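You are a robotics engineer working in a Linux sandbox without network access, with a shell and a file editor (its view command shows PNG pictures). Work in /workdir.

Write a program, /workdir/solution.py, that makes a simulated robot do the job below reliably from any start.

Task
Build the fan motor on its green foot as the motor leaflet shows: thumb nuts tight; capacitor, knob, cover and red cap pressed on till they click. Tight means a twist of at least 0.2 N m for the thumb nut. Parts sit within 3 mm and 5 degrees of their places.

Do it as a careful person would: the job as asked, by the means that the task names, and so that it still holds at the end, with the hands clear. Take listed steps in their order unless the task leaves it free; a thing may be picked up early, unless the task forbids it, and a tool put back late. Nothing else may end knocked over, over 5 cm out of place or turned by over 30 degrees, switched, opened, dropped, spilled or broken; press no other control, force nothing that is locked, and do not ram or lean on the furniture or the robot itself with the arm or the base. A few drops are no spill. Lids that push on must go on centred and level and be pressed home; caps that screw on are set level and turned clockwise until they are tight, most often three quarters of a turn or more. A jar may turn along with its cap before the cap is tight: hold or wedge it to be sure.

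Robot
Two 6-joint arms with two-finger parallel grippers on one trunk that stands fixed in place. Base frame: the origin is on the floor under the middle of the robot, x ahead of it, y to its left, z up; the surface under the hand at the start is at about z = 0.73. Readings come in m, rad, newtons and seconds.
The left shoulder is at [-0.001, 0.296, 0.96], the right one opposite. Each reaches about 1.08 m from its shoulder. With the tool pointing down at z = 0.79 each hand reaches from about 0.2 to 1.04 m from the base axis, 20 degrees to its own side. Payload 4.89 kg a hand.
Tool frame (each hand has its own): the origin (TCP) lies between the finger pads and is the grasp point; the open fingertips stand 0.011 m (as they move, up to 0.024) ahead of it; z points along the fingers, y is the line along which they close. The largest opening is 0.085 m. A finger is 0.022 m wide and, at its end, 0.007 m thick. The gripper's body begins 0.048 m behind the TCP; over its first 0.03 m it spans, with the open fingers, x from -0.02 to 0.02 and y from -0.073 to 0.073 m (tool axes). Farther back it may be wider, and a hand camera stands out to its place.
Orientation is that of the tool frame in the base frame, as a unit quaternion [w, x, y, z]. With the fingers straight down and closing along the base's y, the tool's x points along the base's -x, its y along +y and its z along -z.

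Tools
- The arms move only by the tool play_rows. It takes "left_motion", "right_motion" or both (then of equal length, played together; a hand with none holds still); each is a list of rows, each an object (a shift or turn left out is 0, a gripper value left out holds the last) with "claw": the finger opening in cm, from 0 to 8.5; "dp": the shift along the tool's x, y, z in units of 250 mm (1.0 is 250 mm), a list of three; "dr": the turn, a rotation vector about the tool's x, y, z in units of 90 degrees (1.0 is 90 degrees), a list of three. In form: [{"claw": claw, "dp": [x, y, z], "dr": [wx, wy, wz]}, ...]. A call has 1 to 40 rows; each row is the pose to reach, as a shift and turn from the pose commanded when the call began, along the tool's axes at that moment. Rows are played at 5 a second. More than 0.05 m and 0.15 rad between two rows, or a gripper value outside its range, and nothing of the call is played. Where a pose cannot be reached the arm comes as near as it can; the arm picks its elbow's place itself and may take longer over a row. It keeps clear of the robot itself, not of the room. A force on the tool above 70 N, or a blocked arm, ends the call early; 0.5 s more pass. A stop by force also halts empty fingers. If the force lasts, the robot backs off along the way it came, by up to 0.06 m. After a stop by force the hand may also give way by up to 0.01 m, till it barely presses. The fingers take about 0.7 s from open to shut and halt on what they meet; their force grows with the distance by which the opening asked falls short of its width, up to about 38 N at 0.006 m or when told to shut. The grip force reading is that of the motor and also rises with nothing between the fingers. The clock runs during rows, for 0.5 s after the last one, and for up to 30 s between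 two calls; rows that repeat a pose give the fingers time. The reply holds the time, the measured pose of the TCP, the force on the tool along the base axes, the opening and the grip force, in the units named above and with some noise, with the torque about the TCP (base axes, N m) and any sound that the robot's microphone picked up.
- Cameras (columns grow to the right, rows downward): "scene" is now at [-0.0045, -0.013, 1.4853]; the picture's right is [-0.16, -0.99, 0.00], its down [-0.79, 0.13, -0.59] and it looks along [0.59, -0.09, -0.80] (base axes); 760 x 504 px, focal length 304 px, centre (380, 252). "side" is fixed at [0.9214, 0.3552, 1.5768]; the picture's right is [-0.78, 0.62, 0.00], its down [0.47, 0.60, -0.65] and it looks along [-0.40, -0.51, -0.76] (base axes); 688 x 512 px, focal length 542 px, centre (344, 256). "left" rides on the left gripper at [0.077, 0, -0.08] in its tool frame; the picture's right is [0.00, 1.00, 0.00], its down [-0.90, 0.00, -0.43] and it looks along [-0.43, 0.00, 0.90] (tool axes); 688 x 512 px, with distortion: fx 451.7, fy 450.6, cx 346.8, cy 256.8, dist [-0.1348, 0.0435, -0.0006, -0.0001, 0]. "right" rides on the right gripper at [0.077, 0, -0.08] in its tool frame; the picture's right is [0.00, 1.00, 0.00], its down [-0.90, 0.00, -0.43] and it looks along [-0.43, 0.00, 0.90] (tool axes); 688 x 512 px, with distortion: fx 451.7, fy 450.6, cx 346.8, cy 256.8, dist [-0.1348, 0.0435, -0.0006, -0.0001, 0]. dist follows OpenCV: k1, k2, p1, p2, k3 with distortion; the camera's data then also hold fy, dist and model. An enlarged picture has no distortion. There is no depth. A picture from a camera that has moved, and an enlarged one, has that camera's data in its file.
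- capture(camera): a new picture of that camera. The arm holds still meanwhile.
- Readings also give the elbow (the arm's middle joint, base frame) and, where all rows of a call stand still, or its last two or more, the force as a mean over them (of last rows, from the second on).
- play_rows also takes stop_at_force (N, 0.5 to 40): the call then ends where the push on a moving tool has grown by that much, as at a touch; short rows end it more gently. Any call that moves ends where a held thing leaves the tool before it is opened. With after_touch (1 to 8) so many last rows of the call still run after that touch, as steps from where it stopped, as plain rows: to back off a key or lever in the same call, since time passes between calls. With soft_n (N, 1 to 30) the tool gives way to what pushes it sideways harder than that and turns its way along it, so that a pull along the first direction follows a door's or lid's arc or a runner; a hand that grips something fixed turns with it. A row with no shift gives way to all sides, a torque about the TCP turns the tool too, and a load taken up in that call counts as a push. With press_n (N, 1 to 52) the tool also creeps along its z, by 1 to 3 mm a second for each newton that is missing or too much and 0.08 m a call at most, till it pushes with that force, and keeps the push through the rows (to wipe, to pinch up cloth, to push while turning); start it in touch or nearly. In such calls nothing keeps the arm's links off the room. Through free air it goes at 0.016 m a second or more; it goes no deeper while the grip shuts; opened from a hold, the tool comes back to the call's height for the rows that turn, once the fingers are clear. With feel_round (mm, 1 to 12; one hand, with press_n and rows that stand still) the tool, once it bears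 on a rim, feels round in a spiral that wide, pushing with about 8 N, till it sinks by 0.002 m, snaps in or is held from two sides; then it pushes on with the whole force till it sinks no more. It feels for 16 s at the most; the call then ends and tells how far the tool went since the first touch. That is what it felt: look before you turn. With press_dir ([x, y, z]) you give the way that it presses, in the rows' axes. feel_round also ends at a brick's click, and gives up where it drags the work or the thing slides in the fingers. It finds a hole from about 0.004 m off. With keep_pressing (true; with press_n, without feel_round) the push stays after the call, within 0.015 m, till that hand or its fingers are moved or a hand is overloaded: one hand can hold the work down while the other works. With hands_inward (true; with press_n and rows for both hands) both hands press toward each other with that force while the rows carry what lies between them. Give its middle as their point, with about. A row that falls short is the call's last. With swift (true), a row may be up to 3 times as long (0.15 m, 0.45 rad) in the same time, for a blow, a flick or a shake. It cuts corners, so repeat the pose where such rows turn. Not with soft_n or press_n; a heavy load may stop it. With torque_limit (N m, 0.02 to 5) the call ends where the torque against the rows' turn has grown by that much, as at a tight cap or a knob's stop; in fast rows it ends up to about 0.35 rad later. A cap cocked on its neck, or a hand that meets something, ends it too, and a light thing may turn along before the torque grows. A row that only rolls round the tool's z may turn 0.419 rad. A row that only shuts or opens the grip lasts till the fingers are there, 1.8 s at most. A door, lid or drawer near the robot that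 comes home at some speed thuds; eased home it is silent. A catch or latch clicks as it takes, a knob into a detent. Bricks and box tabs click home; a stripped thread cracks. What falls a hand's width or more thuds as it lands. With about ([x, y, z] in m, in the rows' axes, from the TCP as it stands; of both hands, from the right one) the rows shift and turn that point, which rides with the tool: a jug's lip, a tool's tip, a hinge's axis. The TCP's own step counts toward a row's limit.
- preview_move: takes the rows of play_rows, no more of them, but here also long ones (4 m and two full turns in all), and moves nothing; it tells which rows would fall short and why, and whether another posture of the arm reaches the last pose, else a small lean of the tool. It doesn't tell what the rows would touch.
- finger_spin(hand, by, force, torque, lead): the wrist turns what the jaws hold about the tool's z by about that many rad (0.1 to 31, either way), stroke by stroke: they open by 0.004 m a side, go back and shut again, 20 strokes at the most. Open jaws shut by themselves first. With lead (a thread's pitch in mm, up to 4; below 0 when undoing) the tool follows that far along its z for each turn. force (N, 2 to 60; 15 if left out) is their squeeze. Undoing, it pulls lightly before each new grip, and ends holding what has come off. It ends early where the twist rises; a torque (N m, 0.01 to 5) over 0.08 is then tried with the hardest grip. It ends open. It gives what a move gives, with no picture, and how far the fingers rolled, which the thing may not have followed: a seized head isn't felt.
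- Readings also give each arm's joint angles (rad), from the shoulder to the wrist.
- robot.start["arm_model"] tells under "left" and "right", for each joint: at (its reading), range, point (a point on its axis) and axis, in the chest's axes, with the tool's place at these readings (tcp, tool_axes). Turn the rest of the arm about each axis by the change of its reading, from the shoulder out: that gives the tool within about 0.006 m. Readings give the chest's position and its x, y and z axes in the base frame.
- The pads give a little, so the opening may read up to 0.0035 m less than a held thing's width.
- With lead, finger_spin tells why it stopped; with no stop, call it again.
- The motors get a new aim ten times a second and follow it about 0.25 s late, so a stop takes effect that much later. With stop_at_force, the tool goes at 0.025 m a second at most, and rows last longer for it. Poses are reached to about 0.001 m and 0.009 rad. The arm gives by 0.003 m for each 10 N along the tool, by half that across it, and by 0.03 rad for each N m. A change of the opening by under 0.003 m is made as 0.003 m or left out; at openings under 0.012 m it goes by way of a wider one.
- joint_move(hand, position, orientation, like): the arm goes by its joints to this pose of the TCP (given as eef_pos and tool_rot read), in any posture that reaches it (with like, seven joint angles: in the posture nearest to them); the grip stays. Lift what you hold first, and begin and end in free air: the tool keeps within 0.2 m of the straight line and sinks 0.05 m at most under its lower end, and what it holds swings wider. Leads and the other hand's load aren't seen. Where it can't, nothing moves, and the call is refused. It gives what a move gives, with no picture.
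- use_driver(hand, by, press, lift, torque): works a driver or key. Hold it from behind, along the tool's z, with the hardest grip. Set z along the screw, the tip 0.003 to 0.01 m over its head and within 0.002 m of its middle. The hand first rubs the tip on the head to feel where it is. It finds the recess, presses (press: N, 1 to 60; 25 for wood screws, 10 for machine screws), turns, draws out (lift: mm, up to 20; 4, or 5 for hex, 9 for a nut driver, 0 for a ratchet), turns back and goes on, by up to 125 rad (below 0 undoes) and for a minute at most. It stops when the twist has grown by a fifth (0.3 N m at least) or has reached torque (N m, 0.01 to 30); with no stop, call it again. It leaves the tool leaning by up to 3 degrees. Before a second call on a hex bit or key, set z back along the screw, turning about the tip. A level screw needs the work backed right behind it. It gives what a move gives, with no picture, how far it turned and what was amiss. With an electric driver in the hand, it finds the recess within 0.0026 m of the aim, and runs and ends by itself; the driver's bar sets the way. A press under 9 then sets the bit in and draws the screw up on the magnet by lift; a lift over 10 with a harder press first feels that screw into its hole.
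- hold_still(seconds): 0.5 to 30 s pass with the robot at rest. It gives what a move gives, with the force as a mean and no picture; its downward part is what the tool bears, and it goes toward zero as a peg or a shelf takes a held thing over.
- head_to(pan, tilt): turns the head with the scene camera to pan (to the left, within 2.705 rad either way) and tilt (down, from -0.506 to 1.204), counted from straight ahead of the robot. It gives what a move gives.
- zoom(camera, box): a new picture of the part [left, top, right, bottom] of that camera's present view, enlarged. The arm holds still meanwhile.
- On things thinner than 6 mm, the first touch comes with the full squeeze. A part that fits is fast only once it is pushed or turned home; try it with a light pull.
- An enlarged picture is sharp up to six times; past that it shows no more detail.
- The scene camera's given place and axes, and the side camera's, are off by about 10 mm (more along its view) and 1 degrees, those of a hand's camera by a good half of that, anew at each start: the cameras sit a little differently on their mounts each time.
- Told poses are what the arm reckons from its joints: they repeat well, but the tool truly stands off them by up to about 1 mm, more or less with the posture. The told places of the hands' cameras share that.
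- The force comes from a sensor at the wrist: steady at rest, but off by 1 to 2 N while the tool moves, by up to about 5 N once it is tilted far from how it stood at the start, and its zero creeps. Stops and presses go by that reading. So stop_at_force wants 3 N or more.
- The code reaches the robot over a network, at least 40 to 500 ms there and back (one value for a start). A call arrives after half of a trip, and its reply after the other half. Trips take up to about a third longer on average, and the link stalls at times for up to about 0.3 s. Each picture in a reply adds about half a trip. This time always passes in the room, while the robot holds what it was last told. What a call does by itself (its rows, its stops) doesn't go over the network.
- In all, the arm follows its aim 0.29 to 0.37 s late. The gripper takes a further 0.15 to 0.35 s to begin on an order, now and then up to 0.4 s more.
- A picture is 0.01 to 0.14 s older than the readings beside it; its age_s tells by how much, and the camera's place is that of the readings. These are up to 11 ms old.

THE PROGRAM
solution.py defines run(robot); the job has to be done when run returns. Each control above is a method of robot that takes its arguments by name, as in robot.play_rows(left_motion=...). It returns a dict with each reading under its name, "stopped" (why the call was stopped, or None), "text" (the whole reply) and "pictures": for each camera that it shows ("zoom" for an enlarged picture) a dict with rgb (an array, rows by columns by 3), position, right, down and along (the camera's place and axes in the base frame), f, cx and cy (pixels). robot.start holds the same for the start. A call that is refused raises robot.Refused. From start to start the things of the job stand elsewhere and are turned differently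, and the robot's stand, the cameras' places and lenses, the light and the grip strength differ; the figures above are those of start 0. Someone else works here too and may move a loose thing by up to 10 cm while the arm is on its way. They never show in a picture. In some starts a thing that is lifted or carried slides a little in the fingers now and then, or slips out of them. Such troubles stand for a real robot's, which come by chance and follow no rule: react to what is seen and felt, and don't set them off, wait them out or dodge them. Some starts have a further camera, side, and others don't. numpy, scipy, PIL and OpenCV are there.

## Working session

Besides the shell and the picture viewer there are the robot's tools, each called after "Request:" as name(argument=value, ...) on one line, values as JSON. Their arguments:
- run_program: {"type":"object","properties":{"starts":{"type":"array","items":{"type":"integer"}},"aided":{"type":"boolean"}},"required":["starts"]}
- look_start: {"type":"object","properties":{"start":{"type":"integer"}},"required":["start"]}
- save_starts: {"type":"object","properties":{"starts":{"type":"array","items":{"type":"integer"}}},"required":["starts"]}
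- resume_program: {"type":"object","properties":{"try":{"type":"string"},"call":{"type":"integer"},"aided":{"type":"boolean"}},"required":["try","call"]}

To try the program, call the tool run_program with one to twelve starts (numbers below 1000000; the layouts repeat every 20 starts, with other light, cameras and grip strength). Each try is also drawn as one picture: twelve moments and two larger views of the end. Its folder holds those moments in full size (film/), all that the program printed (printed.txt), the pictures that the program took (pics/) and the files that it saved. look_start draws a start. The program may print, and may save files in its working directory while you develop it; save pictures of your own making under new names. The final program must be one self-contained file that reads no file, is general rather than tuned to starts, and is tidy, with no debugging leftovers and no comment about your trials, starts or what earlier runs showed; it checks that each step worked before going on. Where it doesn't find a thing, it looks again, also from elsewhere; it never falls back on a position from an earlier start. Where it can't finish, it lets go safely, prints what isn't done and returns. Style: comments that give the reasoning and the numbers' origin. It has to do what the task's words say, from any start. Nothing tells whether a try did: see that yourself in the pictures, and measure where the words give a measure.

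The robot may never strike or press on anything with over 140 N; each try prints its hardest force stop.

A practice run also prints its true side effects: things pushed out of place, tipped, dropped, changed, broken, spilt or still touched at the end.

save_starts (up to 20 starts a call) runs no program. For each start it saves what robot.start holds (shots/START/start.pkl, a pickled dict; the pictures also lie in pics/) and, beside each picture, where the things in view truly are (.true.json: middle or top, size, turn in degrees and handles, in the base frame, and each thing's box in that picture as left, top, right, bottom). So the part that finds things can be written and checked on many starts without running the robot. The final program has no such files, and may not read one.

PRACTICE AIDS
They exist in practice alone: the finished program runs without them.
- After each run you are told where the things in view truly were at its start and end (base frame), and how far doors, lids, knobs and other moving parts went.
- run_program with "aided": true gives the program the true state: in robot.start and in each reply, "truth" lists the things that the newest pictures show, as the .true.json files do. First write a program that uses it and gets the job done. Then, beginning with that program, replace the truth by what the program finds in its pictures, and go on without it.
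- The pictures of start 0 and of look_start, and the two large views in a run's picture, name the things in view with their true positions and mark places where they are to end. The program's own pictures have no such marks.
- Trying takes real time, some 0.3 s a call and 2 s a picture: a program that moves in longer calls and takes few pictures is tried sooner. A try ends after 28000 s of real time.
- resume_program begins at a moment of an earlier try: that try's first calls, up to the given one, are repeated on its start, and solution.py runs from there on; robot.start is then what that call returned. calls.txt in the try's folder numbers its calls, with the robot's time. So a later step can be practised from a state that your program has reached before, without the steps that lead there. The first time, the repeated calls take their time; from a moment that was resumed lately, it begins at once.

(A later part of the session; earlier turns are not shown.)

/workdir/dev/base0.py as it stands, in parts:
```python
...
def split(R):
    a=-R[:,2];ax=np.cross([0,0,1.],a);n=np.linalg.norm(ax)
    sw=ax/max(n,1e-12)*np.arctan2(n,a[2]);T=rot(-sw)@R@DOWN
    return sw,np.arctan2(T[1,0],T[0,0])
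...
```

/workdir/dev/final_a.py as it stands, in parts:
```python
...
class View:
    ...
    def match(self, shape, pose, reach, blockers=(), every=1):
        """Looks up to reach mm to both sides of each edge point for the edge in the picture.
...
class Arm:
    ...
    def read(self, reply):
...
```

Request:
run_program(starts=[100,101,102,103,104,105,106,107,108,109])

```text
start 100: the program ran to its end; ended at 1208 s after 799 calls; force stops 0; side effects: none; picture: runs/032_start100/film.png
truly, at the start (base frame, m): black end shield middle [0.391, 0.002, 0.742], turned -116.0 degrees; ball bearing middle [0.646, -0.306, 0.745], turned -15.0 degrees; wound stator middle [0.425, 0.189, 0.751], turned -97.0 degrees; rotor middle [0.662, -0.029, 0.792], turned 30.0 degrees; shaft sleeve middle [0.454, -0.495, 0.735], turned -92.0 degrees; ball bearing middle [0.689, -0.151, 0.735], turned -7.0 degrees; silver end shield middle [0.531, 0.122, 0.751], turned -5.0 degrees; dust collar middle [0.42, -0.166, 0.734], turned 48.0 degrees; fan wheel middle [0.664, 0.177, 0.74], turned -91.0 degrees; terminal block middle [0.74, -0.474, 0.738], turned -178.0 degrees; thumb nut middle [0.429, -0.088, 0.737], turned 128.0 degrees; thumb nut middle [0.363, -0.311, 0.737], turned -105.0 degrees; thumb nut middle [0.511, -0.289, 0.747], turned -77.0 degrees; thumb nut middle [0.831, -0.439, 0.737], turned 180.0 degrees; shaft cap middle [0.724, -0.425, 0.736], turned -126.0 degrees; capacitor middle [0.357, -0.246, 0.742], turned 67.0 degrees
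truly, at the end (base frame, m): black end shield middle [0.561, -0.06, 0.768], turned 180.0 degrees; ball bearing middle [0.56, -0.06, 0.819], turned 16.0 degrees; wound stator middle [0.561, -0.06, 0.789], turned 179.0 degrees; rotor middle [0.56, -0.06, 0.814], turned 45.0 degrees; shaft sleeve middle [0.56, -0.06, 0.809], turned -16.0 degrees; ball bearing middle [0.56, -0.059, 0.766], turned -7.0 degrees; silver end shield middle [0.56, -0.061, 0.819], turned 0.0 degrees; dust collar middle [0.56, -0.059, 0.844], turned 63.0 degrees; fan wheel middle [0.557, -0.061, 0.858], turned -163.0 degrees; terminal block middle [0.534, -0.158, 0.754], turned -90.0 degrees; thumb nut middle [0.593, -0.027, 0.837], turned 80.0 degrees; thumb nut middle [0.527, -0.027, 0.837], turned -111.0 degrees; thumb nut middle [0.527, -0.093, 0.837], turned -73.0 degrees; thumb nut middle [0.593, -0.093, 0.837], turned 162.0 degrees; shaft cap middle [0.56, -0.06, 0.875], turned -81.0 degrees; capacitor middle [0.588, -0.134, 0.772], turned 150.0 degrees
Setback: the black end shield was not as it had been seen.
The fan motor is built.

start 101: the program ran to its end; ended at 2224 s after 1192 calls; force stops 0; side effects: none; picture: runs/032_start101/film.png
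truly, at the start (base frame, m): black end shield middle [0.254, 0.227, 0.742], turned -99.0 degrees; ball bearing middle [0.304, -0.234, 0.745], turned 108.0 degrees; wound stator middle [0.266, 0.073, 0.751], turned 49.0 degrees; rotor middle [0.269, 0.321, 0.792], turned 141.0 degrees; shaft sleeve middle [0.326, -0.151, 0.745], turned 101.0 degrees; ball bearing middle [0.283, -0.036, 0.735], turned 140.0 degrees; silver end shield middle [0.395, 0.23, 0.751], turned 102.0 degrees; dust collar middle [0.544, -0.037, 0.734], turned 50.0 degrees; fan wheel middle [0.579, 0.343, 0.74], turned -167.0 degrees; terminal block middle [0.539, -0.224, 0.744], turned -44.0 degrees; thumb nut middle [0.34, -0.08, 0.742], turned -1.0 degrees; thumb nut middle [0.521, -0.273, 0.747], turned -67.0 degrees; thumb nut middle [0.326, -0.291, 0.747], turned -122.0 degrees; thumb nut middle [0.551, 0.128, 0.737], turned -88.0 degrees; shaft cap middle [0.567, 0.085, 0.736], turned -66.0 degrees; capacitor middle [0.242, -0.307, 0.742], turned 157.0 degrees
truly, at the end (base frame, m): black end shield middle [0.409, 0.09, 0.768], turned -180.0 degrees; ball bearing middle [0.41, 0.09, 0.819], turned 138.0 degrees; wound stator middle [0.41, 0.09, 0.789], turned 0.0 degrees; rotor middle [0.41, 0.09, 0.814], turned -128.0 degrees; shaft sleeve middle [0.409, 0.09, 0.809], turned 117.0 degrees; ball bearing middle [0.409, 0.09, 0.766], turned 170.0 degrees; silver end shield middle [0.41, 0.09, 0.819], turned 90.0 degrees; dust collar middle [0.409, 0.09, 0.844], turned 49.0 degrees; fan wheel middle [0.408, 0.093, 0.858], turned 126.0 degrees; terminal block middle [0.384, -0.008, 0.754], turned -90.0 degrees; thumb nut middle [0.443, 0.057, 0.837], turned -95.0 degrees; thumb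 nut middle [0.377, 0.057, 0.837], turned -45.0 degrees; thumb nut middle [0.377, 0.123, 0.837], turned -129.0 degrees; thumb nut middle [0.443, 0.123, 0.837], turned -156.0 degrees; shaft cap middle [0.41, 0.09, 0.875], turned -65.0 degrees; capacitor middle [0.438, 0.016, 0.772], turned 136.0 degrees
Setback: the silver end shield was not as it had been seen.
Setback: the right arm has no way to where it is needed.
The fan motor is built.

start 102: the program ran to its end; ended at 1442 s after 930 calls; force stops 0; side effects: none; picture: runs/032_start102/film.png
truly, at the start (base frame, m): black end shield middle [0.437, 0.18, 0.742], turned 171.0 degrees; ball bearing middle [0.448, 0.081, 0.735], turned -42.0 degrees; wound stator middle [0.458, -0.015, 0.751], turned 137.0 degrees; rotor middle [0.547, 0.133, 0.792], turned -99.0 degrees; shaft sleeve middle [0.631, -0.209, 0.745], turned 139.0 degrees; ball bearing middle [0.697, -0.365, 0.741], turned -114.0 degrees; silver end shield middle [0.61, 0.3, 0.751], turned -101.0 degrees; dust collar middle [0.754, -0.035, 0.734], turned -106.0 degrees; fan wheel middle [0.784, 0.273, 0.74], turned -179.0 degrees; terminal block middle [0.565, -0.395, 0.738], turned 117.0 degrees; thumb nut middle [0.439, -0.196, 0.737], turned 36.0 degrees; thumb nut middle [0.678, -0.151, 0.747], turned -48.0 degrees; thumb nut middle [0.734, -0.205, 0.74], turned -113.0 degrees; thumb nut middle [0.758, 0.054, 0.737], turned 81.0 degrees; shaft cap middle [0.438, -0.325, 0.736], turned 143.0 degrees; capacitor middle [0.753, -0.131, 0.742], turned 74.0 degrees
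truly, at the end (base frame, m): black end shield middle [0.611, 0.04, 0.768], turned 180.0 degrees; ball bearing middle [0.611, 0.04, 0.766], turned -26.0 degrees; wound stator middle [0.611, 0.04, 0.789], turned 180.0 degrees; rotor middle [0.611, 0.041, 0.814], turned -113.0 degrees; shaft sleeve middle [0.611, 0.041, 0.809], turned 140.0 degrees; ball bearing middle [0.611, 0.04, 0.819], turned -15.0 degrees; silver end shield middle [0.611, 0.04, 0.819], turned -90.0 degrees; dust collar middle [0.611, 0.04, 0.844], turned -92.0 degrees; fan wheel middle [0.608, 0.04, 0.858], turned -162.0 degrees; terminal block middle [0.584, -0.058, 0.754], turned -90.0 degrees; thumb nut middle [0.643, 0.007, 0.837], turned 14.0 degrees; thumb nut middle [0.577, 0.007, 0.837], turned -81.0 degrees; thumb nut middle [0.577, 0.073, 0.837], turned -140.0 degrees; thumb nut middle [0.643, 0.073, 0.837], turned 45.0 degrees; shaft cap middle [0.611, 0.041, 0.875], turned 158.0 degrees; capacitor middle [0.638, -0.034, 0.772], turned 135.0 degrees
Setback: the black end shield was not as it had been seen.
The fan motor is built.

start 103: the program ran to its end; ended at 1124 s after 795 calls; force stops 0; side effects: none; picture: runs/032_start103/film.png
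truly, at the start (base frame, m): black end shield middle [0.452, 0.114, 0.742], turned -105.0 degrees; ball bearing middle [0.453, 0.013, 0.735], turned 1.0 degrees; wound stator middle [0.402, 0.243, 0.751], turned 61.0 degrees; rotor middle [0.552, 0.128, 0.792], turned -96.0 degrees; shaft sleeve middle [0.377, -0.199, 0.735], turned -130.0 degrees; ball bearing middle [0.425, -0.052, 0.735], turned 92.0 degrees; silver end shield middle [0.522, 0.231, 0.751], turned -101.0 degrees; dust collar middle [0.7, 0.033, 0.734], turned 110.0 degrees; fan wheel middle [0.814, 0.191, 0.74], turned 82.0 degrees; terminal block middle [0.357, -0.272, 0.738], turned 9.0 degrees; thumb nut middle [0.665, -0.048, 0.737], turned 159.0 degrees; thumb nut middle [0.599, -0.215, 0.747], turned 16.0 degrees; thumb nut middle [0.418, -0.113, 0.737], turned 7.0 degrees; thumb nut middle [0.739, -0.386, 0.737], turned -18.0 degrees; shaft cap middle [0.363, -0.071, 0.736], turned -121.0 degrees; capacitor middle [0.661, -0.448, 0.742], turned 0.0 degrees
truly, at the end (base frame, m): black end shield middle [0.561, -0.01, 0.768], turned 180.0 degrees; ball bearing middle [0.561, -0.01, 0.766], turned -14.0 degrees; wound stator middle [0.561, -0.01, 0.789], turned 0.0 degrees; rotor middle [0.561, -0.01, 0.814], turned -111.0 degrees; shaft sleeve middle [0.561, -0.01, 0.809], turned -130.0 degrees; ball bearing middle [0.561, -0.01, 0.819], turned 107.0 degrees; silver end shield middle [0.561, -0.01, 0.819], turned -91.0 degrees; dust collar middle [0.561, -0.01, 0.844], turned 109.0 degrees; fan wheel middle [0.563, -0.008, 0.858], turned 54.0 degrees; terminal block middle [0.534, -0.108, 0.754], turned 90.0 degrees; thumb nut middle [0.593, 0.023, 0.837], turned 73.0 degrees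; thumb nut middle [0.527, 0.023, 0.837], turned -23.0 degrees; thumb nut middle [0.527, -0.043, 0.837], turned 37.0 degrees; thumb nut middle [0.593, -0.043, 0.837], turned -43.0 degrees; shaft cap middle [0.561, -0.01, 0.875], turned -106.0 degrees; capacitor middle [0.588, -0.084, 0.772], turned 120.0 degrees
The fan motor is built.

start 104: the program ran to its end; ended at 1293 s after 782 calls; force stops 0; side effects: none; picture: runs/032_start104/film.png
truly, at the start (base frame, m): black end shield middle [0.424, -0.055, 0.742], turned -12.0 degrees; ball bearing middle [0.449, -0.185, 0.735], turned 133.0 degrees; wound stator middle [0.411, 0.075, 0.751], turned 74.0 degrees; rotor middle [0.677, -0.045, 0.792], turned -2.0 degrees; shaft sleeve middle [0.393, -0.244, 0.735], turned 143.0 degrees; ball bearing middle [0.514, 0.037, 0.735], turned -79.0 degrees; silver end shield middle [0.525, 0.165, 0.751], turned -85.0 degrees; dust collar middle [0.387, -0.152, 0.734], turned -32.0 degrees; fan wheel middle [0.668, 0.175, 0.74], turned -88.0 degrees; terminal block middle [0.535, -0.453, 0.748], turned 80.0 degrees; thumb nut middle [0.641, -0.323, 0.747], turned 144.0 degrees; thumb nut middle [0.492, -0.267, 0.747], turned -71.0 degrees; thumb nut middle [0.37, -0.455, 0.737], turned -27.0 degrees; thumb nut middle [0.603, -0.266, 0.747], turned 162.0 degrees; shaft cap middle [0.793, -0.407, 0.736], turned -4.0 degrees; capacitor middle [0.706, -0.441, 0.742], turned 17.0 degrees
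truly, at the end (base frame, m): black end shield middle [0.56, -0.059, 0.768], turned 0.0 degrees; ball bearing middle [0.56, -0.06, 0.819], turned -167.0 degrees; wound stator middle [0.56, -0.059, 0.789], turned 0.0 degrees; rotor middle [0.56, -0.06, 0.814], turned 12.0 degrees; shaft sleeve middle [0.56, -0.059, 0.809], turned 143.0 degrees; ball bearing middle [0.56, -0.059, 0.766], turned -124.0 degrees; silver end shield middle [0.56, -0.059, 0.819], turned -90.0 degrees; dust collar middle [0.56, -0.059, 0.844], turned -16.0 degrees; fan wheel middle [0.561, -0.063, 0.858], turned -90.0 degrees; terminal block middle [0.535, -0.157, 0.754], turned -90.0 degrees; thumb nut middle [0.527, -0.027, 0.837], turned 125.0 degrees; thumb nut middle [0.527, -0.093, 0.837], turned -67.0 degrees; thumb nut middle [0.593, -0.093, 0.837], turned -32.0 degrees; thumb nut middle [0.593, -0.027, 0.837], turned 140.0 degrees; shaft cap middle [0.56, -0.06, 0.875], turned 42.0 degrees; capacitor middle [0.588, -0.134, 0.772], turned 135.0 degrees
Setback: the black end shield is not in the fingers.
The fan motor is built.

start 105: the program ran to its end; ended at 1319 s after 885 calls; force stops 0; side effects: none; picture: runs/032_start105/film.png
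truly, at the start (base frame, m): black end shield middle [0.439, 0.206, 0.742], turned -101.0 degrees; ball bearing middle [0.703, -0.019, 0.735], turned 113.0 degrees; wound stator middle [0.424, 0.33, 0.751], turned -82.0 degrees; rotor middle [0.559, 0.212, 0.792], turned -64.0 degrees; shaft sleeve middle [0.378, -0.298, 0.735], turned -5.0 degrees; ball bearing middle [0.837, -0.243, 0.735], turned -117.0 degrees; silver end shield middle [0.597, 0.332, 0.751], turned 29.0 degrees; dust collar middle [0.684, 0.056, 0.734], turned 38.0 degrees; fan wheel middle [0.749, 0.332, 0.74], turned 0.0 degrees; terminal block middle [0.762, -0.235, 0.738], turned 50.0 degrees; thumb nut middle [0.392, -0.22, 0.737], turned 163.0 degrees; thumb nut middle [0.424, 0.044, 0.737], turned 45.0 degrees; thumb nut middle [0.453, -0.285, 0.747], turned 78.0 degrees; thumb nut middle [0.368, -0.067, 0.737], turned -157.0 degrees; shaft cap middle [0.416, 0.123, 0.736], turned 160.0 degrees; capacitor middle [0.497, -0.133, 0.752], turned -63.0 degrees
truly, at the end (base frame, m): black end shield middle [0.56, 0.09, 0.768], turned 180.0 degrees; ball bearing middle [0.559, 0.09, 0.766], turned 113.0 degrees; wound stator middle [0.559, 0.09, 0.789], turned 180.0 degrees; rotor middle [0.56, 0.091, 0.814], turned -78.0 degrees; shaft sleeve middle [0.56, 0.091, 0.809], turned 25.0 degrees; ball bearing middle [0.56, 0.091, 0.819], turned -116.0 degrees; silver end shield middle [0.56, 0.09, 0.819], turned 0.0 degrees; dust collar middle [0.559, 0.09, 0.844], turned 38.0 degrees; fan wheel middle [0.563, 0.089, 0.858], turned -18.0 degrees; terminal block middle [0.534, -0.008, 0.754], turned 90.0 degrees; thumb nut middle [0.527, 0.123, 0.837], turned 113.0 degrees; thumb nut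 middle [0.593, 0.123, 0.837], turned 24.0 degrees; thumb nut middle [0.593, 0.057, 0.837], turned 76.0 degrees; thumb nut middle [0.527, 0.057, 0.837], turned -172.0 degrees; shaft cap middle [0.56, 0.091, 0.875], turned 175.0 degrees; capacitor middle [0.588, 0.016, 0.772], turned 158.0 degrees
Setback: the thumb nut is not in the fingers.
Setback: the knob was not as it had been seen.
The fan motor is built.

start 106: the program ran to its end; ended at 1734 s after 1076 calls; force stops 0; side effects: none; picture: runs/032_start106/film.png
truly, at the start (base frame, m): black end shield middle [0.43, 0.157, 0.742], turned 76.0 degrees; ball bearing middle [0.512, -0.257, 0.745], turned -150.0 degrees; wound stator middle [0.689, 0.119, 0.751], turned -92.0 degrees; rotor middle [0.44, 0.059, 0.792], turned -56.0 degrees; shaft sleeve middle [0.404, -0.127, 0.735], turned 163.0 degrees; ball bearing middle [0.532, -0.179, 0.745], turned 93.0 degrees; silver end shield middle [0.487, 0.288, 0.751], turned -145.0 degrees; dust collar middle [0.378, -0.081, 0.734], turned 75.0 degrees; fan wheel middle [0.673, 0.315, 0.74], turned -87.0 degrees; terminal block middle [0.798, -0.228, 0.738], turned -48.0 degrees; thumb nut middle [0.673, 0.012, 0.737], turned -50.0 degrees; thumb nut middle [0.534, -0.358, 0.737], turned 21.0 degrees; thumb nut middle [0.381, -0.172, 0.737], turned 176.0 degrees; thumb nut middle [0.779, -0.283, 0.737], turned 18.0 degrees; shaft cap middle [0.405, -0.33, 0.736], turned -105.0 degrees; capacitor middle [0.438, -0.055, 0.742], turned 47.0 degrees
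truly, at the end (base frame, m): black end shield middle [0.56, 0.09, 0.768], turned 90.0 degrees; ball bearing middle [0.56, 0.091, 0.819], turned -119.0 degrees; wound stator middle [0.56, 0.09, 0.789], turned 0.0 degrees; rotor middle [0.56, 0.09, 0.814], turned -40.0 degrees; shaft sleeve middle [0.56, 0.09, 0.809], turned 134.0 degrees; ball bearing middle [0.56, 0.09, 0.766], turned 123.0 degrees; silver end shield middle [0.56, 0.091, 0.819], turned 180.0 degrees; dust collar middle [0.56, 0.09, 0.844], turned 75.0 degrees; fan wheel middle [0.56, 0.087, 0.858], turned -90.0 degrees; terminal block middle [0.534, -0.008, 0.754], turned 90.0 degrees; thumb nut middle [0.593, 0.123, 0.837], turned -110.0 degrees; thumb nut middle [0.527, 0.123, 0.837], turned -1.0 degrees; thumb nut middle [0.527, 0.057, 0.837], turned -167.0 degrees; thumb nut middle [0.593, 0.057, 0.837], turned -84.0 degrees; shaft cap middle [0.56, 0.09, 0.875], turned 34.0 degrees; capacitor middle [0.588, 0.016, 0.772], turned -134.0 degrees
Setback: the black end shield is not in the fingers.
Setback: the thumb nut would not go onto its seat.
Setback: the capacitor was not as it had been seen.
Setback: the red cap was not as it had been seen.
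The fan motor is built.

start 107: the program ran to its end; ended at 2454 s after 1489 calls; force stops 0; side effects: none; picture: runs/032_start107/film.png
truly, at the start (base frame, m): black end shield middle [0.358, 0.045, 0.742], turned 51.0 degrees; ball bearing middle [0.345, -0.155, 0.735], turned -115.0 degrees; wound stator middle [0.346, 0.225, 0.751], turned -83.0 degrees; rotor middle [0.626, 0.056, 0.803], turned -97.0 degrees; shaft sleeve middle [0.699, -0.438, 0.735], turned 88.0 degrees; ball bearing middle [0.592, -0.189, 0.744], turned 107.0 degrees; silver end shield middle [0.459, 0.181, 0.751], turned 2.0 degrees; dust collar middle [0.47, -0.455, 0.734], turned 132.0 degrees; fan wheel middle [0.702, 0.173, 0.74], turned -86.0 degrees; terminal block middle [0.317, -0.077, 0.738], turned 18.0 degrees; thumb nut middle [0.331, -0.255, 0.737], turned 106.0 degrees; thumb nut middle [0.506, -0.335, 0.747], turned -98.0 degrees; thumb nut middle [0.413, -0.152, 0.737], turned 148.0 degrees; thumb nut middle [0.457, -0.353, 0.747], turned 73.0 degrees; shaft cap middle [0.664, -0.173, 0.736], turned 173.0 degrees; capacitor middle [0.653, -0.066, 0.742], turned -77.0 degrees
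truly, at the end (base frame, m): black end shield middle [0.51, -0.01, 0.768], turned 0.0 degrees; ball bearing middle [0.51, -0.01, 0.819], turned -101.0 degrees; wound stator middle [0.509, -0.01, 0.789], turned 180.0 degrees; rotor middle [0.51, -0.01, 0.814], turned -87.0 degrees; shaft sleeve middle [0.51, -0.01, 0.809], turned 122.0 degrees; ball bearing middle [0.509, -0.01, 0.766], turned 27.0 degrees; silver end shield middle [0.511, -0.01, 0.819], turned 0.0 degrees; dust collar middle [0.51, -0.01, 0.844], turned -166.0 degrees; fan wheel middle [0.51, -0.013, 0.858], turned -89.0 degrees; terminal block middle [0.483, -0.108, 0.754], turned 90.0 degrees; thumb nut middle [0.477, -0.043, 0.837], turned 149.0 degrees; thumb nut middle [0.477, 0.023, 0.837], turned -135.0 degrees; thumb nut middle [0.543, 0.023, 0.837], turned 87.0 degrees; thumb nut middle [0.543, -0.043, 0.837], turned 33.0 degrees; shaft cap middle [0.51, -0.01, 0.875], turned -172.0 degrees; capacitor middle [0.538, -0.084, 0.772], turned 141.0 degrees
Setback: the bearing is not in the fingers.
Setback: the sleeve is not in the fingers.
Setback: the thumb nut was not as it had been seen.
Setback: the thumb nut is not in the fingers.
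The fan motor is built.

start 108: the program ran to its end; ended at 2141 s after 1449 calls; force stops 0; side effects: none; picture: runs/032_start108/film.png
truly, at the start (base frame, m): black end shield middle [0.272, 0.133, 0.742], turned -80.0 degrees; ball bearing middle [0.228, -0.315, 0.735], turned -157.0 degrees; wound stator middle [0.264, 0.274, 0.751], turned -84.0 degrees; rotor middle [0.594, 0.152, 0.751], turned 24.0 degrees; shaft sleeve middle [0.195, 0.044, 0.735], turned -11.0 degrees; ball bearing middle [0.355, -0.152, 0.745], turned -105.0 degrees; silver end shield middle [0.379, 0.259, 0.751], turned -101.0 degrees; dust collar middle [0.648, -0.208, 0.734], turned -59.0 degrees; fan wheel middle [0.51, 0.312, 0.74], turned -90.0 degrees; terminal block middle [0.396, -0.361, 0.738], turned 134.0 degrees; thumb nut middle [0.238, -0.025, 0.737], turned 92.0 degrees; thumb nut middle [0.226, -0.138, 0.737], turned 30.0 degrees; thumb nut middle [0.268, 0.044, 0.737], turned 127.0 degrees; thumb nut middle [0.539, 0.001, 0.737], turned -111.0 degrees; shaft cap middle [0.457, -0.1, 0.746], turned -156.0 degrees; capacitor middle [0.543, -0.28, 0.748], turned -117.0 degrees
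truly, at the end (base frame, m): black end shield middle [0.41, 0.09, 0.768], turned 180.0 degrees; ball bearing middle [0.41, 0.089, 0.819], turned 42.0 degrees; wound stator middle [0.41, 0.09, 0.789], turned 89.0 degrees; rotor middle [0.41, 0.089, 0.814], turned 59.0 degrees; shaft sleeve middle [0.41, 0.089, 0.809], turned -148.0 degrees; ball bearing middle [0.411, 0.09, 0.766], turned -69.0 degrees; silver end shield middle [0.41, 0.089, 0.819], turned -90.0 degrees; dust collar middle [0.411, 0.089, 0.844], turned -14.0 degrees; fan wheel middle [0.411, 0.086, 0.858], turned -90.0 degrees; terminal block middle [0.384, -0.008, 0.754], turned -90.0 degrees; thumb nut middle [0.377, 0.057, 0.837], turned 128.0 degrees; thumb nut middle [0.377, 0.123, 0.837], turned 28.0 degrees; thumb nut middle [0.443, 0.057, 0.837], turned 103.0 degrees; thumb nut middle [0.443, 0.123, 0.837], turned -146.0 degrees; shaft cap middle [0.41, 0.089, 0.875], turned -127.0 degrees; capacitor middle [0.438, 0.015, 0.772], turned -171.0 degrees
Setback: the bearing was not as it had been seen.
Setback: the bearing is not in the fingers.
Setback: the bearing is not in the fingers.
Setback: the stator is not in the fingers.
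Setback: the left arm has no way to where it is needed.
Setback: the silver end shield was not as it had been seen.
Setback: the thumb nut is not in the fingers.
The fan motor is built.

start 109: the program ran to its end; ended at 1293 s after 846 calls; force stops 0; side effects: none; picture: runs/032_start109/film.png
truly, at the start (base frame, m): black end shield middle [0.475, 0.082, 0.742], turned 149.0 degrees; ball bearing middle [0.775, -0.336, 0.735], turned -137.0 degrees; wound stator middle [0.449, 0.206, 0.751], turned -166.0 degrees; rotor middle [0.743, -0.14, 0.792], turned -26.0 degrees; shaft sleeve middle [0.416, -0.063, 0.735], turned 105.0 degrees; ball bearing middle [0.429, -0.274, 0.735], turned 156.0 degrees; silver end shield middle [0.563, 0.205, 0.751], turned -8.0 degrees; dust collar middle [0.493, -0.032, 0.734], turned -59.0 degrees; fan wheel middle [0.7, 0.235, 0.74], turned 88.0 degrees; terminal block middle [0.648, -0.381, 0.748], turned -121.0 degrees; thumb nut middle [0.445, -0.107, 0.737], turned -22.0 degrees; thumb nut middle [0.777, -0.417, 0.737], turned 76.0 degrees; thumb nut middle [0.621, -0.183, 0.741], turned 48.0 degrees; thumb nut middle [0.561, -0.202, 0.747], turned 110.0 degrees; shaft cap middle [0.421, -0.325, 0.736], turned -5.0 degrees; capacitor middle [0.452, -0.158, 0.742], turned -102.0 degrees
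truly, at the end (base frame, m): black end shield middle [0.609, -0.01, 0.768], turned 90.0 degrees; ball bearing middle [0.61, -0.011, 0.819], turned -107.0 degrees; wound stator middle [0.61, -0.01, 0.789], turned -180.0 degrees; rotor middle [0.61, -0.011, 0.814], turned -11.0 degrees; shaft sleeve middle [0.61, -0.011, 0.809], turned 120.0 degrees; ball bearing middle [0.61, -0.011, 0.766], turned -173.0 degrees; silver end shield middle [0.61, -0.01, 0.819], turned 0.0 degrees; dust collar middle [0.61, -0.011, 0.844], turned -59.0 degrees; fan wheel middle [0.612, -0.009, 0.858], turned 54.0 degrees; terminal block middle [0.584, -0.108, 0.754], turned -90.0 degrees; thumb nut middle [0.577, -0.043, 0.837], turned 37.0 degrees; thumb nut middle [0.643, -0.043, 0.837], turned 55.0 degrees; thumb nut middle [0.643, 0.023, 0.837], turned -65.0 degrees; thumb nut middle [0.577, 0.023, 0.837], turned 87.0 degrees; shaft cap middle [0.61, -0.011, 0.875], turned 25.0 degrees; capacitor middle [0.638, -0.084, 0.772], turned 135.0 degrees
The fan motor is built.
```

```bash
cd /workdir; ls runs/032_start100 runs/032_start100/film | head -40; head -c 900 runs/032_start100/calls.txt; echo; grep -c . runs/032_start100/calls.txt; grep -i -m5 "heard\|click" runs/032_start100/calls.txt | cut -c1-250; cat runs/032_start100/printed.txt
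```

```text
runs/032_start100:
calls.txt
film
film.png
pics
printed.txt
solution.py

runs/032_start100/film:
00_0s.png
01_43s.png
02_67s.png
03_133s.png
04_188s.png
05_311s.png
06_388s.png
07_535s.png
08_663s.png
09_910s.png
10_1065s.png
11_1208s.png
1 3.6 s play_rows
2 5.6 s play_rows
3 7.3 s play_rows
4 7.4 s zoom
5 9.4 s play_rows
6 9.6 s zoom
7 11.6 s play_rows
8 11.7 s zoom
9 11.8 s preview_move
10 14.8 s play_rows
11 17.2 s play_rows
12 17.3 s zoom
13 19.3 s play_rows
14 19.4 s zoom
15 21.4 s play_rows
16 21.5 s zoom
17 26.6 s play_rows
18 26.7 s zoom
19 30.0 s play_rows
20 30.1 s zoom
21 34.5 s play_rows
22 34.6 s zoom
23 37.8 s play_rows
24 37.9 s zoom
25 38.1 s preview_move
26 42.7 s play_rows
27 46.2 s play_rows
28 46.3 s zoom
29 48.4 s play_rows
30 48.5 s zoom
31 49.9 s play_rows
32 50.0 s zoom
33 52.1 s play_rows
34 52.2 s zoom
35 54.2 s play_rows
36 54.3 s zoom
37 56.3 s play_rows
38 56.4 s zoom
39 59.4 s preview_move
40 62.3 s play_rows
41 67.0 s play_rows
42 67.1 s zoom
43 70.4 s play_rows
44 70.5 s zoom
45 74.9 s play_rows
46 75.0 s zoom
47 78.2 s play_rows
48 78.3 s zoom
49 78.5 s preview_move
50 83.0 s play_rows
51 
799
Setback: the black end shield was not as it had been seen.
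The fan motor is built.
```

View /workdir/runs/032_start108/film.png

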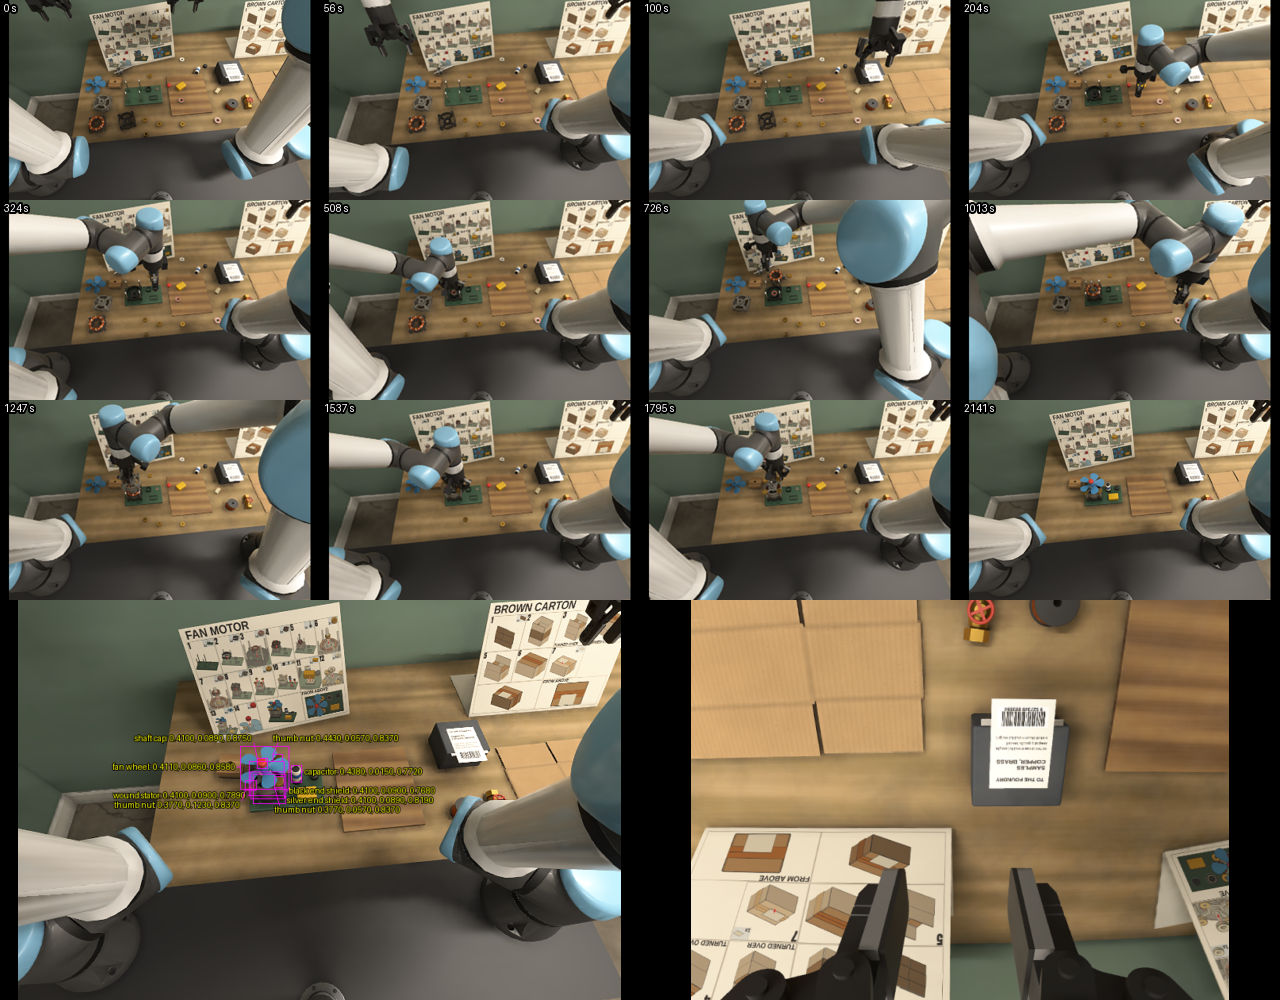

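```bash
cd /workdir && ls runs/032_start100/pics | tail -4; cat runs/032_start100/pics/$(ls runs/032_start100/pics | grep json | tail -1) | head -c 600; echo
for s in 91 68 61 63 65 66 69 76 79; do python - $s <<'E'
import sys,re
L=open(f'/workdir/runs/030_start{sys.argv[1]}/log.txt').read().split('\n')
peaks=[];cur=[]
for l in L:
    m=re.match(r'\s+tighten ([-\d.]+)',l)
    if m: cur.append(float(m.group(1)))
    if l.startswith('after:') and cur: peaks.append(max(cur));cur=[]
print(sys.argv[1],'nuts',peaks,'clicks',sum(1 for l in L if 'heard' in l and ('snap' in l or 'click' in l)))
E
done
```

```text
841_zoom.json
841_zoom.png
848_zoom.json
848_zoom.png
{"position": [0.494, -0.0986, 1.0049], "right": [-0.5042, 0.8636, -0.0002], "down": [0.7785, 0.4546, 0.4328], "along": [0.3738, 0.2181, -0.9015], "f": 1161.4, "cx": 387.7, "cy": 135.3, "age_s": 0.044}
91 nuts [0.37, 0.26, 0.34, 0.41] clicks 4
68 nuts [0.25, 0.26, 0.26, 0.28] clicks 4
61 nuts [0.34, 0.3, 0.3, 0.36] clicks 4
63 nuts [0.23, 0.23, 0.23, 0.25] clicks 4
65 nuts [0.24, 0.25, 0.24, 0.23] clicks 4
66 nuts [0.31, 0.29, 0.32, 0.25] clicks 4
69 nuts [0.31, 0.29, 0.29, 0.31] clicks 4
76 nuts [0.31, 0.24, 0.24, 0.23] clicks 4
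79 nuts [0.26, 0.24, 0.23, 0.23] clicks 4
```

```bash
cd /workdir && grep -n "tighten\|stroke [6-9]" runs/030_start63/log.txt | cut -c1-120 | head -50; grep -n -B14 -A3 "tighten" runs/030_start79/log.txt | sed -n '60,100p' | cut -c1-170
```

```text
372:stroke 6 free False twist -1.96 height -0.11 [-0.2 -0.1  0.5] [ 0.02 -0.02 -0.22]
374:   tighten 0.210 at -2.23
376:   tighten 0.170 at -2.36
378:   tighten 0.060 at -2.48
380:   tighten 0.040 at -2.60
382:   tighten 0.220 at -2.71
389:stroke 7 free False twist 2.75 height -0.21 [-0.1  0.2  0.4] [-0.01  0.05 -0.18]
391:   tighten 0.230 at 2.49
393:   tighten 0.160 at 2.36
486:stroke 6 free False twist -1.04 height 0.33 [ 0.4 -0.6  0.3] [-0.01  0.08 -0.08]
488:   tighten 0.130 at -1.33
490:   tighten 0.220 at -1.62
492:   tighten 0.230 at -1.75
494:   tighten 0.160 at -1.86
586:stroke 6 free False twist -1.78 height 0.26 [-0.3  1.2  0.9] [-0.03  0.06 -0.16]
588:   tighten 0.220 at -2.05
590:   tighten 0.150 at -2.17
592:   tighten 0.080 at -2.29
594:   tighten 0.060 at -2.42
596:   tighten 0.230 at -2.53
598:   tighten 0.160 at -2.65
689:stroke 6 free False twist -1.76 height -0.20 [0.4 0.  0.6] [ 0.03  0.08 -0.25]
691:   tighten 0.190 at -2.03
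693:   tighten 0.110 at -2.15
695:   tighten 0.080 at -2.28
697:   tighten 0.160 at -2.39
699:   tighten 0.220 at -2.51
701:   tighten 0.150 at -2.63
703:   tighten 0.080 at -2.76
710:stroke 7 free False twist 2.79 height -0.40 [ 0.4 -0.2  0.4] [ 0.01  0.04 -0.11]
712:   tighten 0.120 at 2.50
714:   tighten 0.250 at 2.21
716:   tighten 0.190 at 2.09
659-#532 [1667s +3.3] play_rows {} L n=3 claw=-1.00 t=895.8 p=[427.1 -27.3 860.6] f=[0.4, 1.6, 0.3] tq=[-0.21, 0.1, 0.17] w=24.8 g=25.9
660:   tighten 0.190 at -2.48
661-#533 [1670s +3.2] play_rows {} L n=3 claw=-1.00 t=897.3 p=[427.1 -27.3 860.5] f=[0.8, 1.4, -0.1] tq=[-0.21, 0.09, 0.09] w=24.8 g=25.8
662:   tighten 0.110 at -2.61
663-#534 [1673s +3.4] play_rows {} L n=3 claw=-1.00 t=898.8 p=[427.2 -27.3 860.5] f=[0.0, 1.6, 0.7] tq=[-0.25, 0.08, 0.11] w=24.4 g=25.9
664:   tighten 0.130 at -2.72
665-#535 [1676s +2.3] play_rows {} L n=2 claw=3.05 t=900.5 p=[427.2 -27.3 860.5] f=[0.4, 1.4, -0.3] tq=[-0.22, 0.07, 0.0] w=30.4 g=0.1
666-#536 [1677s +1.0] play_rows {} L n=7 claw=-1.00 t=902.8 p=[427.  -27.1 860.5] f=[0.7, 1.6, -0.3] tq=[-0.23, 0.1, 0.0] w=30.4 g=0.1
667-#537 [1678s +1.1] play_rows {} L n=7 claw=-1.00 t=905.1 p=[427.1 -27.1 860.6] f=[0.7, 1.0, -0.1] tq=[-0.16, 0.11, -0.01] w=30.4 g=0.1
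668-#538 [1680s +2.4] play_rows {} L n=2 claw=0.00 t=906.8 p=[426.9 -27.1 860.6] f=[1.2, 1.1, -0.2] tq=[-0.29, 0.29, 0.03] w=24.8 g=25.8
669-#539 [1682s +2.3] play_rows {'torque_limit': 0.15} L n=7 claw=-1.00 t=907.9 p=[427.  -27.1 860.6] f=[0.7, 1.1, -0.6] tq=[-0.15, 0.08, -0.11] w=23.9 g=26.2
670-       stopped in row 2 (left hand): the torque grew by the amount asked; the commanded pose is now the measured one
671-stroke 7 free False twist 2.71 height 0.37 [ 0.7  1.1 -0.6] [-0.15  0.08 -0.11]
672-#540 [1686s +3.3] play_rows {} L n=3 claw=-1.00 t=909.4 p=[427.  -27.1 860.6] f=[-0.1, 0.7, 0.5] tq=[-0.06, 0.06, 0.22] w=24.4 g=26.0
673:   tighten 0.230 at 2.48
674-#541 [1689s +3.5] play_rows {} L n=3 claw=-1.00 t=910.9 p=[427.  -27.  860.6] f=[1.4, 1.3, -0.5] tq=[-0.23, 0.12, 0.2] w=24.8 g=25.1
675:   tighten 0.210 at 2.36
676-#542 [1693s +3.3] play_rows {} L n=3 claw=-1.00 t=912.5 p=[427.  -27.  860.5] f=[-0.2, 1.3, 0.1] tq=[-0.09, 0.0, 0.14] w=24.8 g=25.6
677:   tighten 0.150 at 2.24
678-#543 [1695s +2.4] play_rows {} L n=2 claw=3.05 t=914.2 p=[427.  -26.9 860.5] f=[0.5, 1.3, -0.7] tq=[-0.19, 0.09, 0.0] w=30.8 g=0.1
679-#544 [1696s +1.4] play_rows {} L n=6 claw=-1.00 t=916.4 p=[427.  -26.6 920.9] f=[0.5, 1.2, -0.6] tq=[-0.18, 0.08, -0.01] w=30.8 g=0.1
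680-#545 [1697s +0.8] zoom left
--
761-#615 [1852s +8.4] play_rows {'torque_limit': 0.15} R n=7 claw=-1.00 t=1037.8 p=[493.1 -92.8 861.2] f=[0.1, 0.1, 0.3] tq=[-0.11, 0.01, 0.02] w=24.8 g=25.3
762-#616 [1861s +8.8] play_rows {'torque_limit': 0.15} R n=7 claw=-1.00 t=1040.3 p=[492.9 -93.  860.8] f=[-0.6, -2.6, 0.8] tq=[-0.19, -0.02, 0.0] w=24.8 g=25.5
763-#617 [1866s +4.6] play_rows {'torque_limit': 0.15} R n=1 claw=-1.00 t=1041.5 p=[492.9 -92.9 860.7] f=[-0.6, -2.7, 0.4] tq=[-0.07, 0.01, 0.04] w=24.8 g=26.4
764-stroke 5 free True twist -2.81 height 0.52 [-0.6 -2.7  0.4] [-0.07  0.01  0.04]
765-#618 [1869s +3.1] play_rows {} R n=2 claw=3.05 t=1043.2 p=[493.  -92.5 860.8] f=[0.0, 0.6, 0.2] tq=[-0.06, 0.0, 0.01] w=30.8 g=0.1
766-#619 [1870s +1.2] play_rows {} R n=7 claw=-1.00 t=1045.6 p=[493.  -92.5 860.9] f=[-0.1, 0.7, 0.5] tq=[-0.08, -0.06, 0.0] w=30.8 g=0.1
767-#620 [1871s +1.2] play_rows {} R n=7 claw=-1.00 t=1047.9 p=[493.2 -92.5 860.8] f=[0.1, 0.9, 0.3] tq=[-0.11, 0.0, -0.02] w=30.8 g=0.1
768-#621 [1872s +0.6] play_rows {} R n=1 claw=-1.00 t=1049.0 p=[493.5 -92.5 860.8] f=[-0.1, 0.4, -0.2] tq=[-0.04, -0.04, 0.01] w=30.8 g=0.0
769-#622 [1875s +3.7] play_rows {} R n=2 claw=0.00 t=1050.8 p=[493.6 -92.8 860.9] f=[0.2, -1.3, 0.1] tq=[-0.07, -0.06, 0.0] w=24.4 g=25.9
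770-#623 [1886s +10.2] play_rows {'torque_limit': 0.15} R n=7 claw=-1.00 t=1053.1 p=[493.  -93.  860.6] f=[-3.7, -2.1, 0.7] tq=[-0.12, 0.03, 0.04] w=24.4 g=25.9
771-#624 [1898s +12.7] play_rows {'torque_limit': 0.15} R n=7 claw=-1.00 t=1055.3 p=[493.3 -92.9 860.4] f=[-0.8, 0.3, 0.4] tq=[-0.07, -0.07, -0.22] w=24.4 g=25.8
772-       stopped in row 7 (right hand): the torque grew by the amount asked; the commanded pose is now the measured one
773-stroke 6 free False twist -1.86 height 0.22 [-0.8  0.3  0.4] [-0.07 -0.07 -0.22]
774-#625 [1905s +6.9] play_rows {} R n=3 claw=-1.00 t=1056.9 p=[493.3 -92.8 860.3] f=[0.8, 0.6, 0.1] tq=[0.01, -0.01, 0.16] w=24.8 g=26.5
775:   tighten 0.150 at -2.13
776-#626 [1911s +5.7] play_rows {} R n=3 claw=-1.00 t=1058.4 p=[493.3 -92.8 860.3] f=[0.6, 0.7, 0.0] tq=[-0.01, 0.04, 0.01] w=24.4 g=25.4
777:   tighten 0.000 at -2.44
778-#627 [1917s +5.8] play_rows {} R n=3 claw=-1.00 t=1059.9 p=[493.4 -92.8 860.3] f=[-0.2, 1.1, -0.2] tq=[-0.04, -0.01, 0.24] w=24.8 g=25.7
```

```bash
cd /workdir && python - <<'E'
import cv2,glob,json,numpy as np
# for each try: the last picture before the collar step that shows knob and cover, from the late hand-camera pictures
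tiles=[]
feet={100:(560,-60),101:(410,90),102:(611,40),103:(561,-10),104:(560,-60),105:(560,90),106:(560,90),107:(510,-10),108:(410,90),109:(610,-10)}
for s,(x,y) in feet.items():
    best=None
    for f in sorted(glob.glob(f'runs/032_start{s}/pics/*.json'),key=lambda f:int(f.split('/')[-1].split('_')[0]))[-14:]:
        c=json.load(open(f));im=cv2.imread(f[:-4]+'png');P=np.array(c['position'])*1000
        def pr(p):
            d=np.array(p)-P;return np.array([d@c['right'],d@c['down']])/(d@c['along'])*c['f']+[c['cx'],c['cy']]
        q=[pr((x+28,y-122,765)),pr((x-26,y-98,765)),pr((x+28,y-74,790))]
        m=min(min(u,v,im.shape[1]-u,im.shape[0]-v) for u,v in q)
        if np.hypot(P[0]-x,P[1]-y)<170 and (best is None or m>best[0]): best=(m,f,np.mean(q,0))
    im=cv2.imread(best[1][:-4]+'png');u,v=best[2];u=int(np.clip(u,170,im.shape[1]-170));v=int(np.clip(v,150,im.shape[0]-150))
    t=im[v-150:v+150,u-170:u+170].copy();cv2.putText(t,str(s),(4,18),0,.6,(255,255,255),2);tiles.append(t)
tiles+=[0*tiles[0]]*2
cv2.imwrite('pics/end32.png',np.vstack([np.hstack(tiles[i:i+4]) for i in (0,4,8)]))
E
```

```text
(no output)
```

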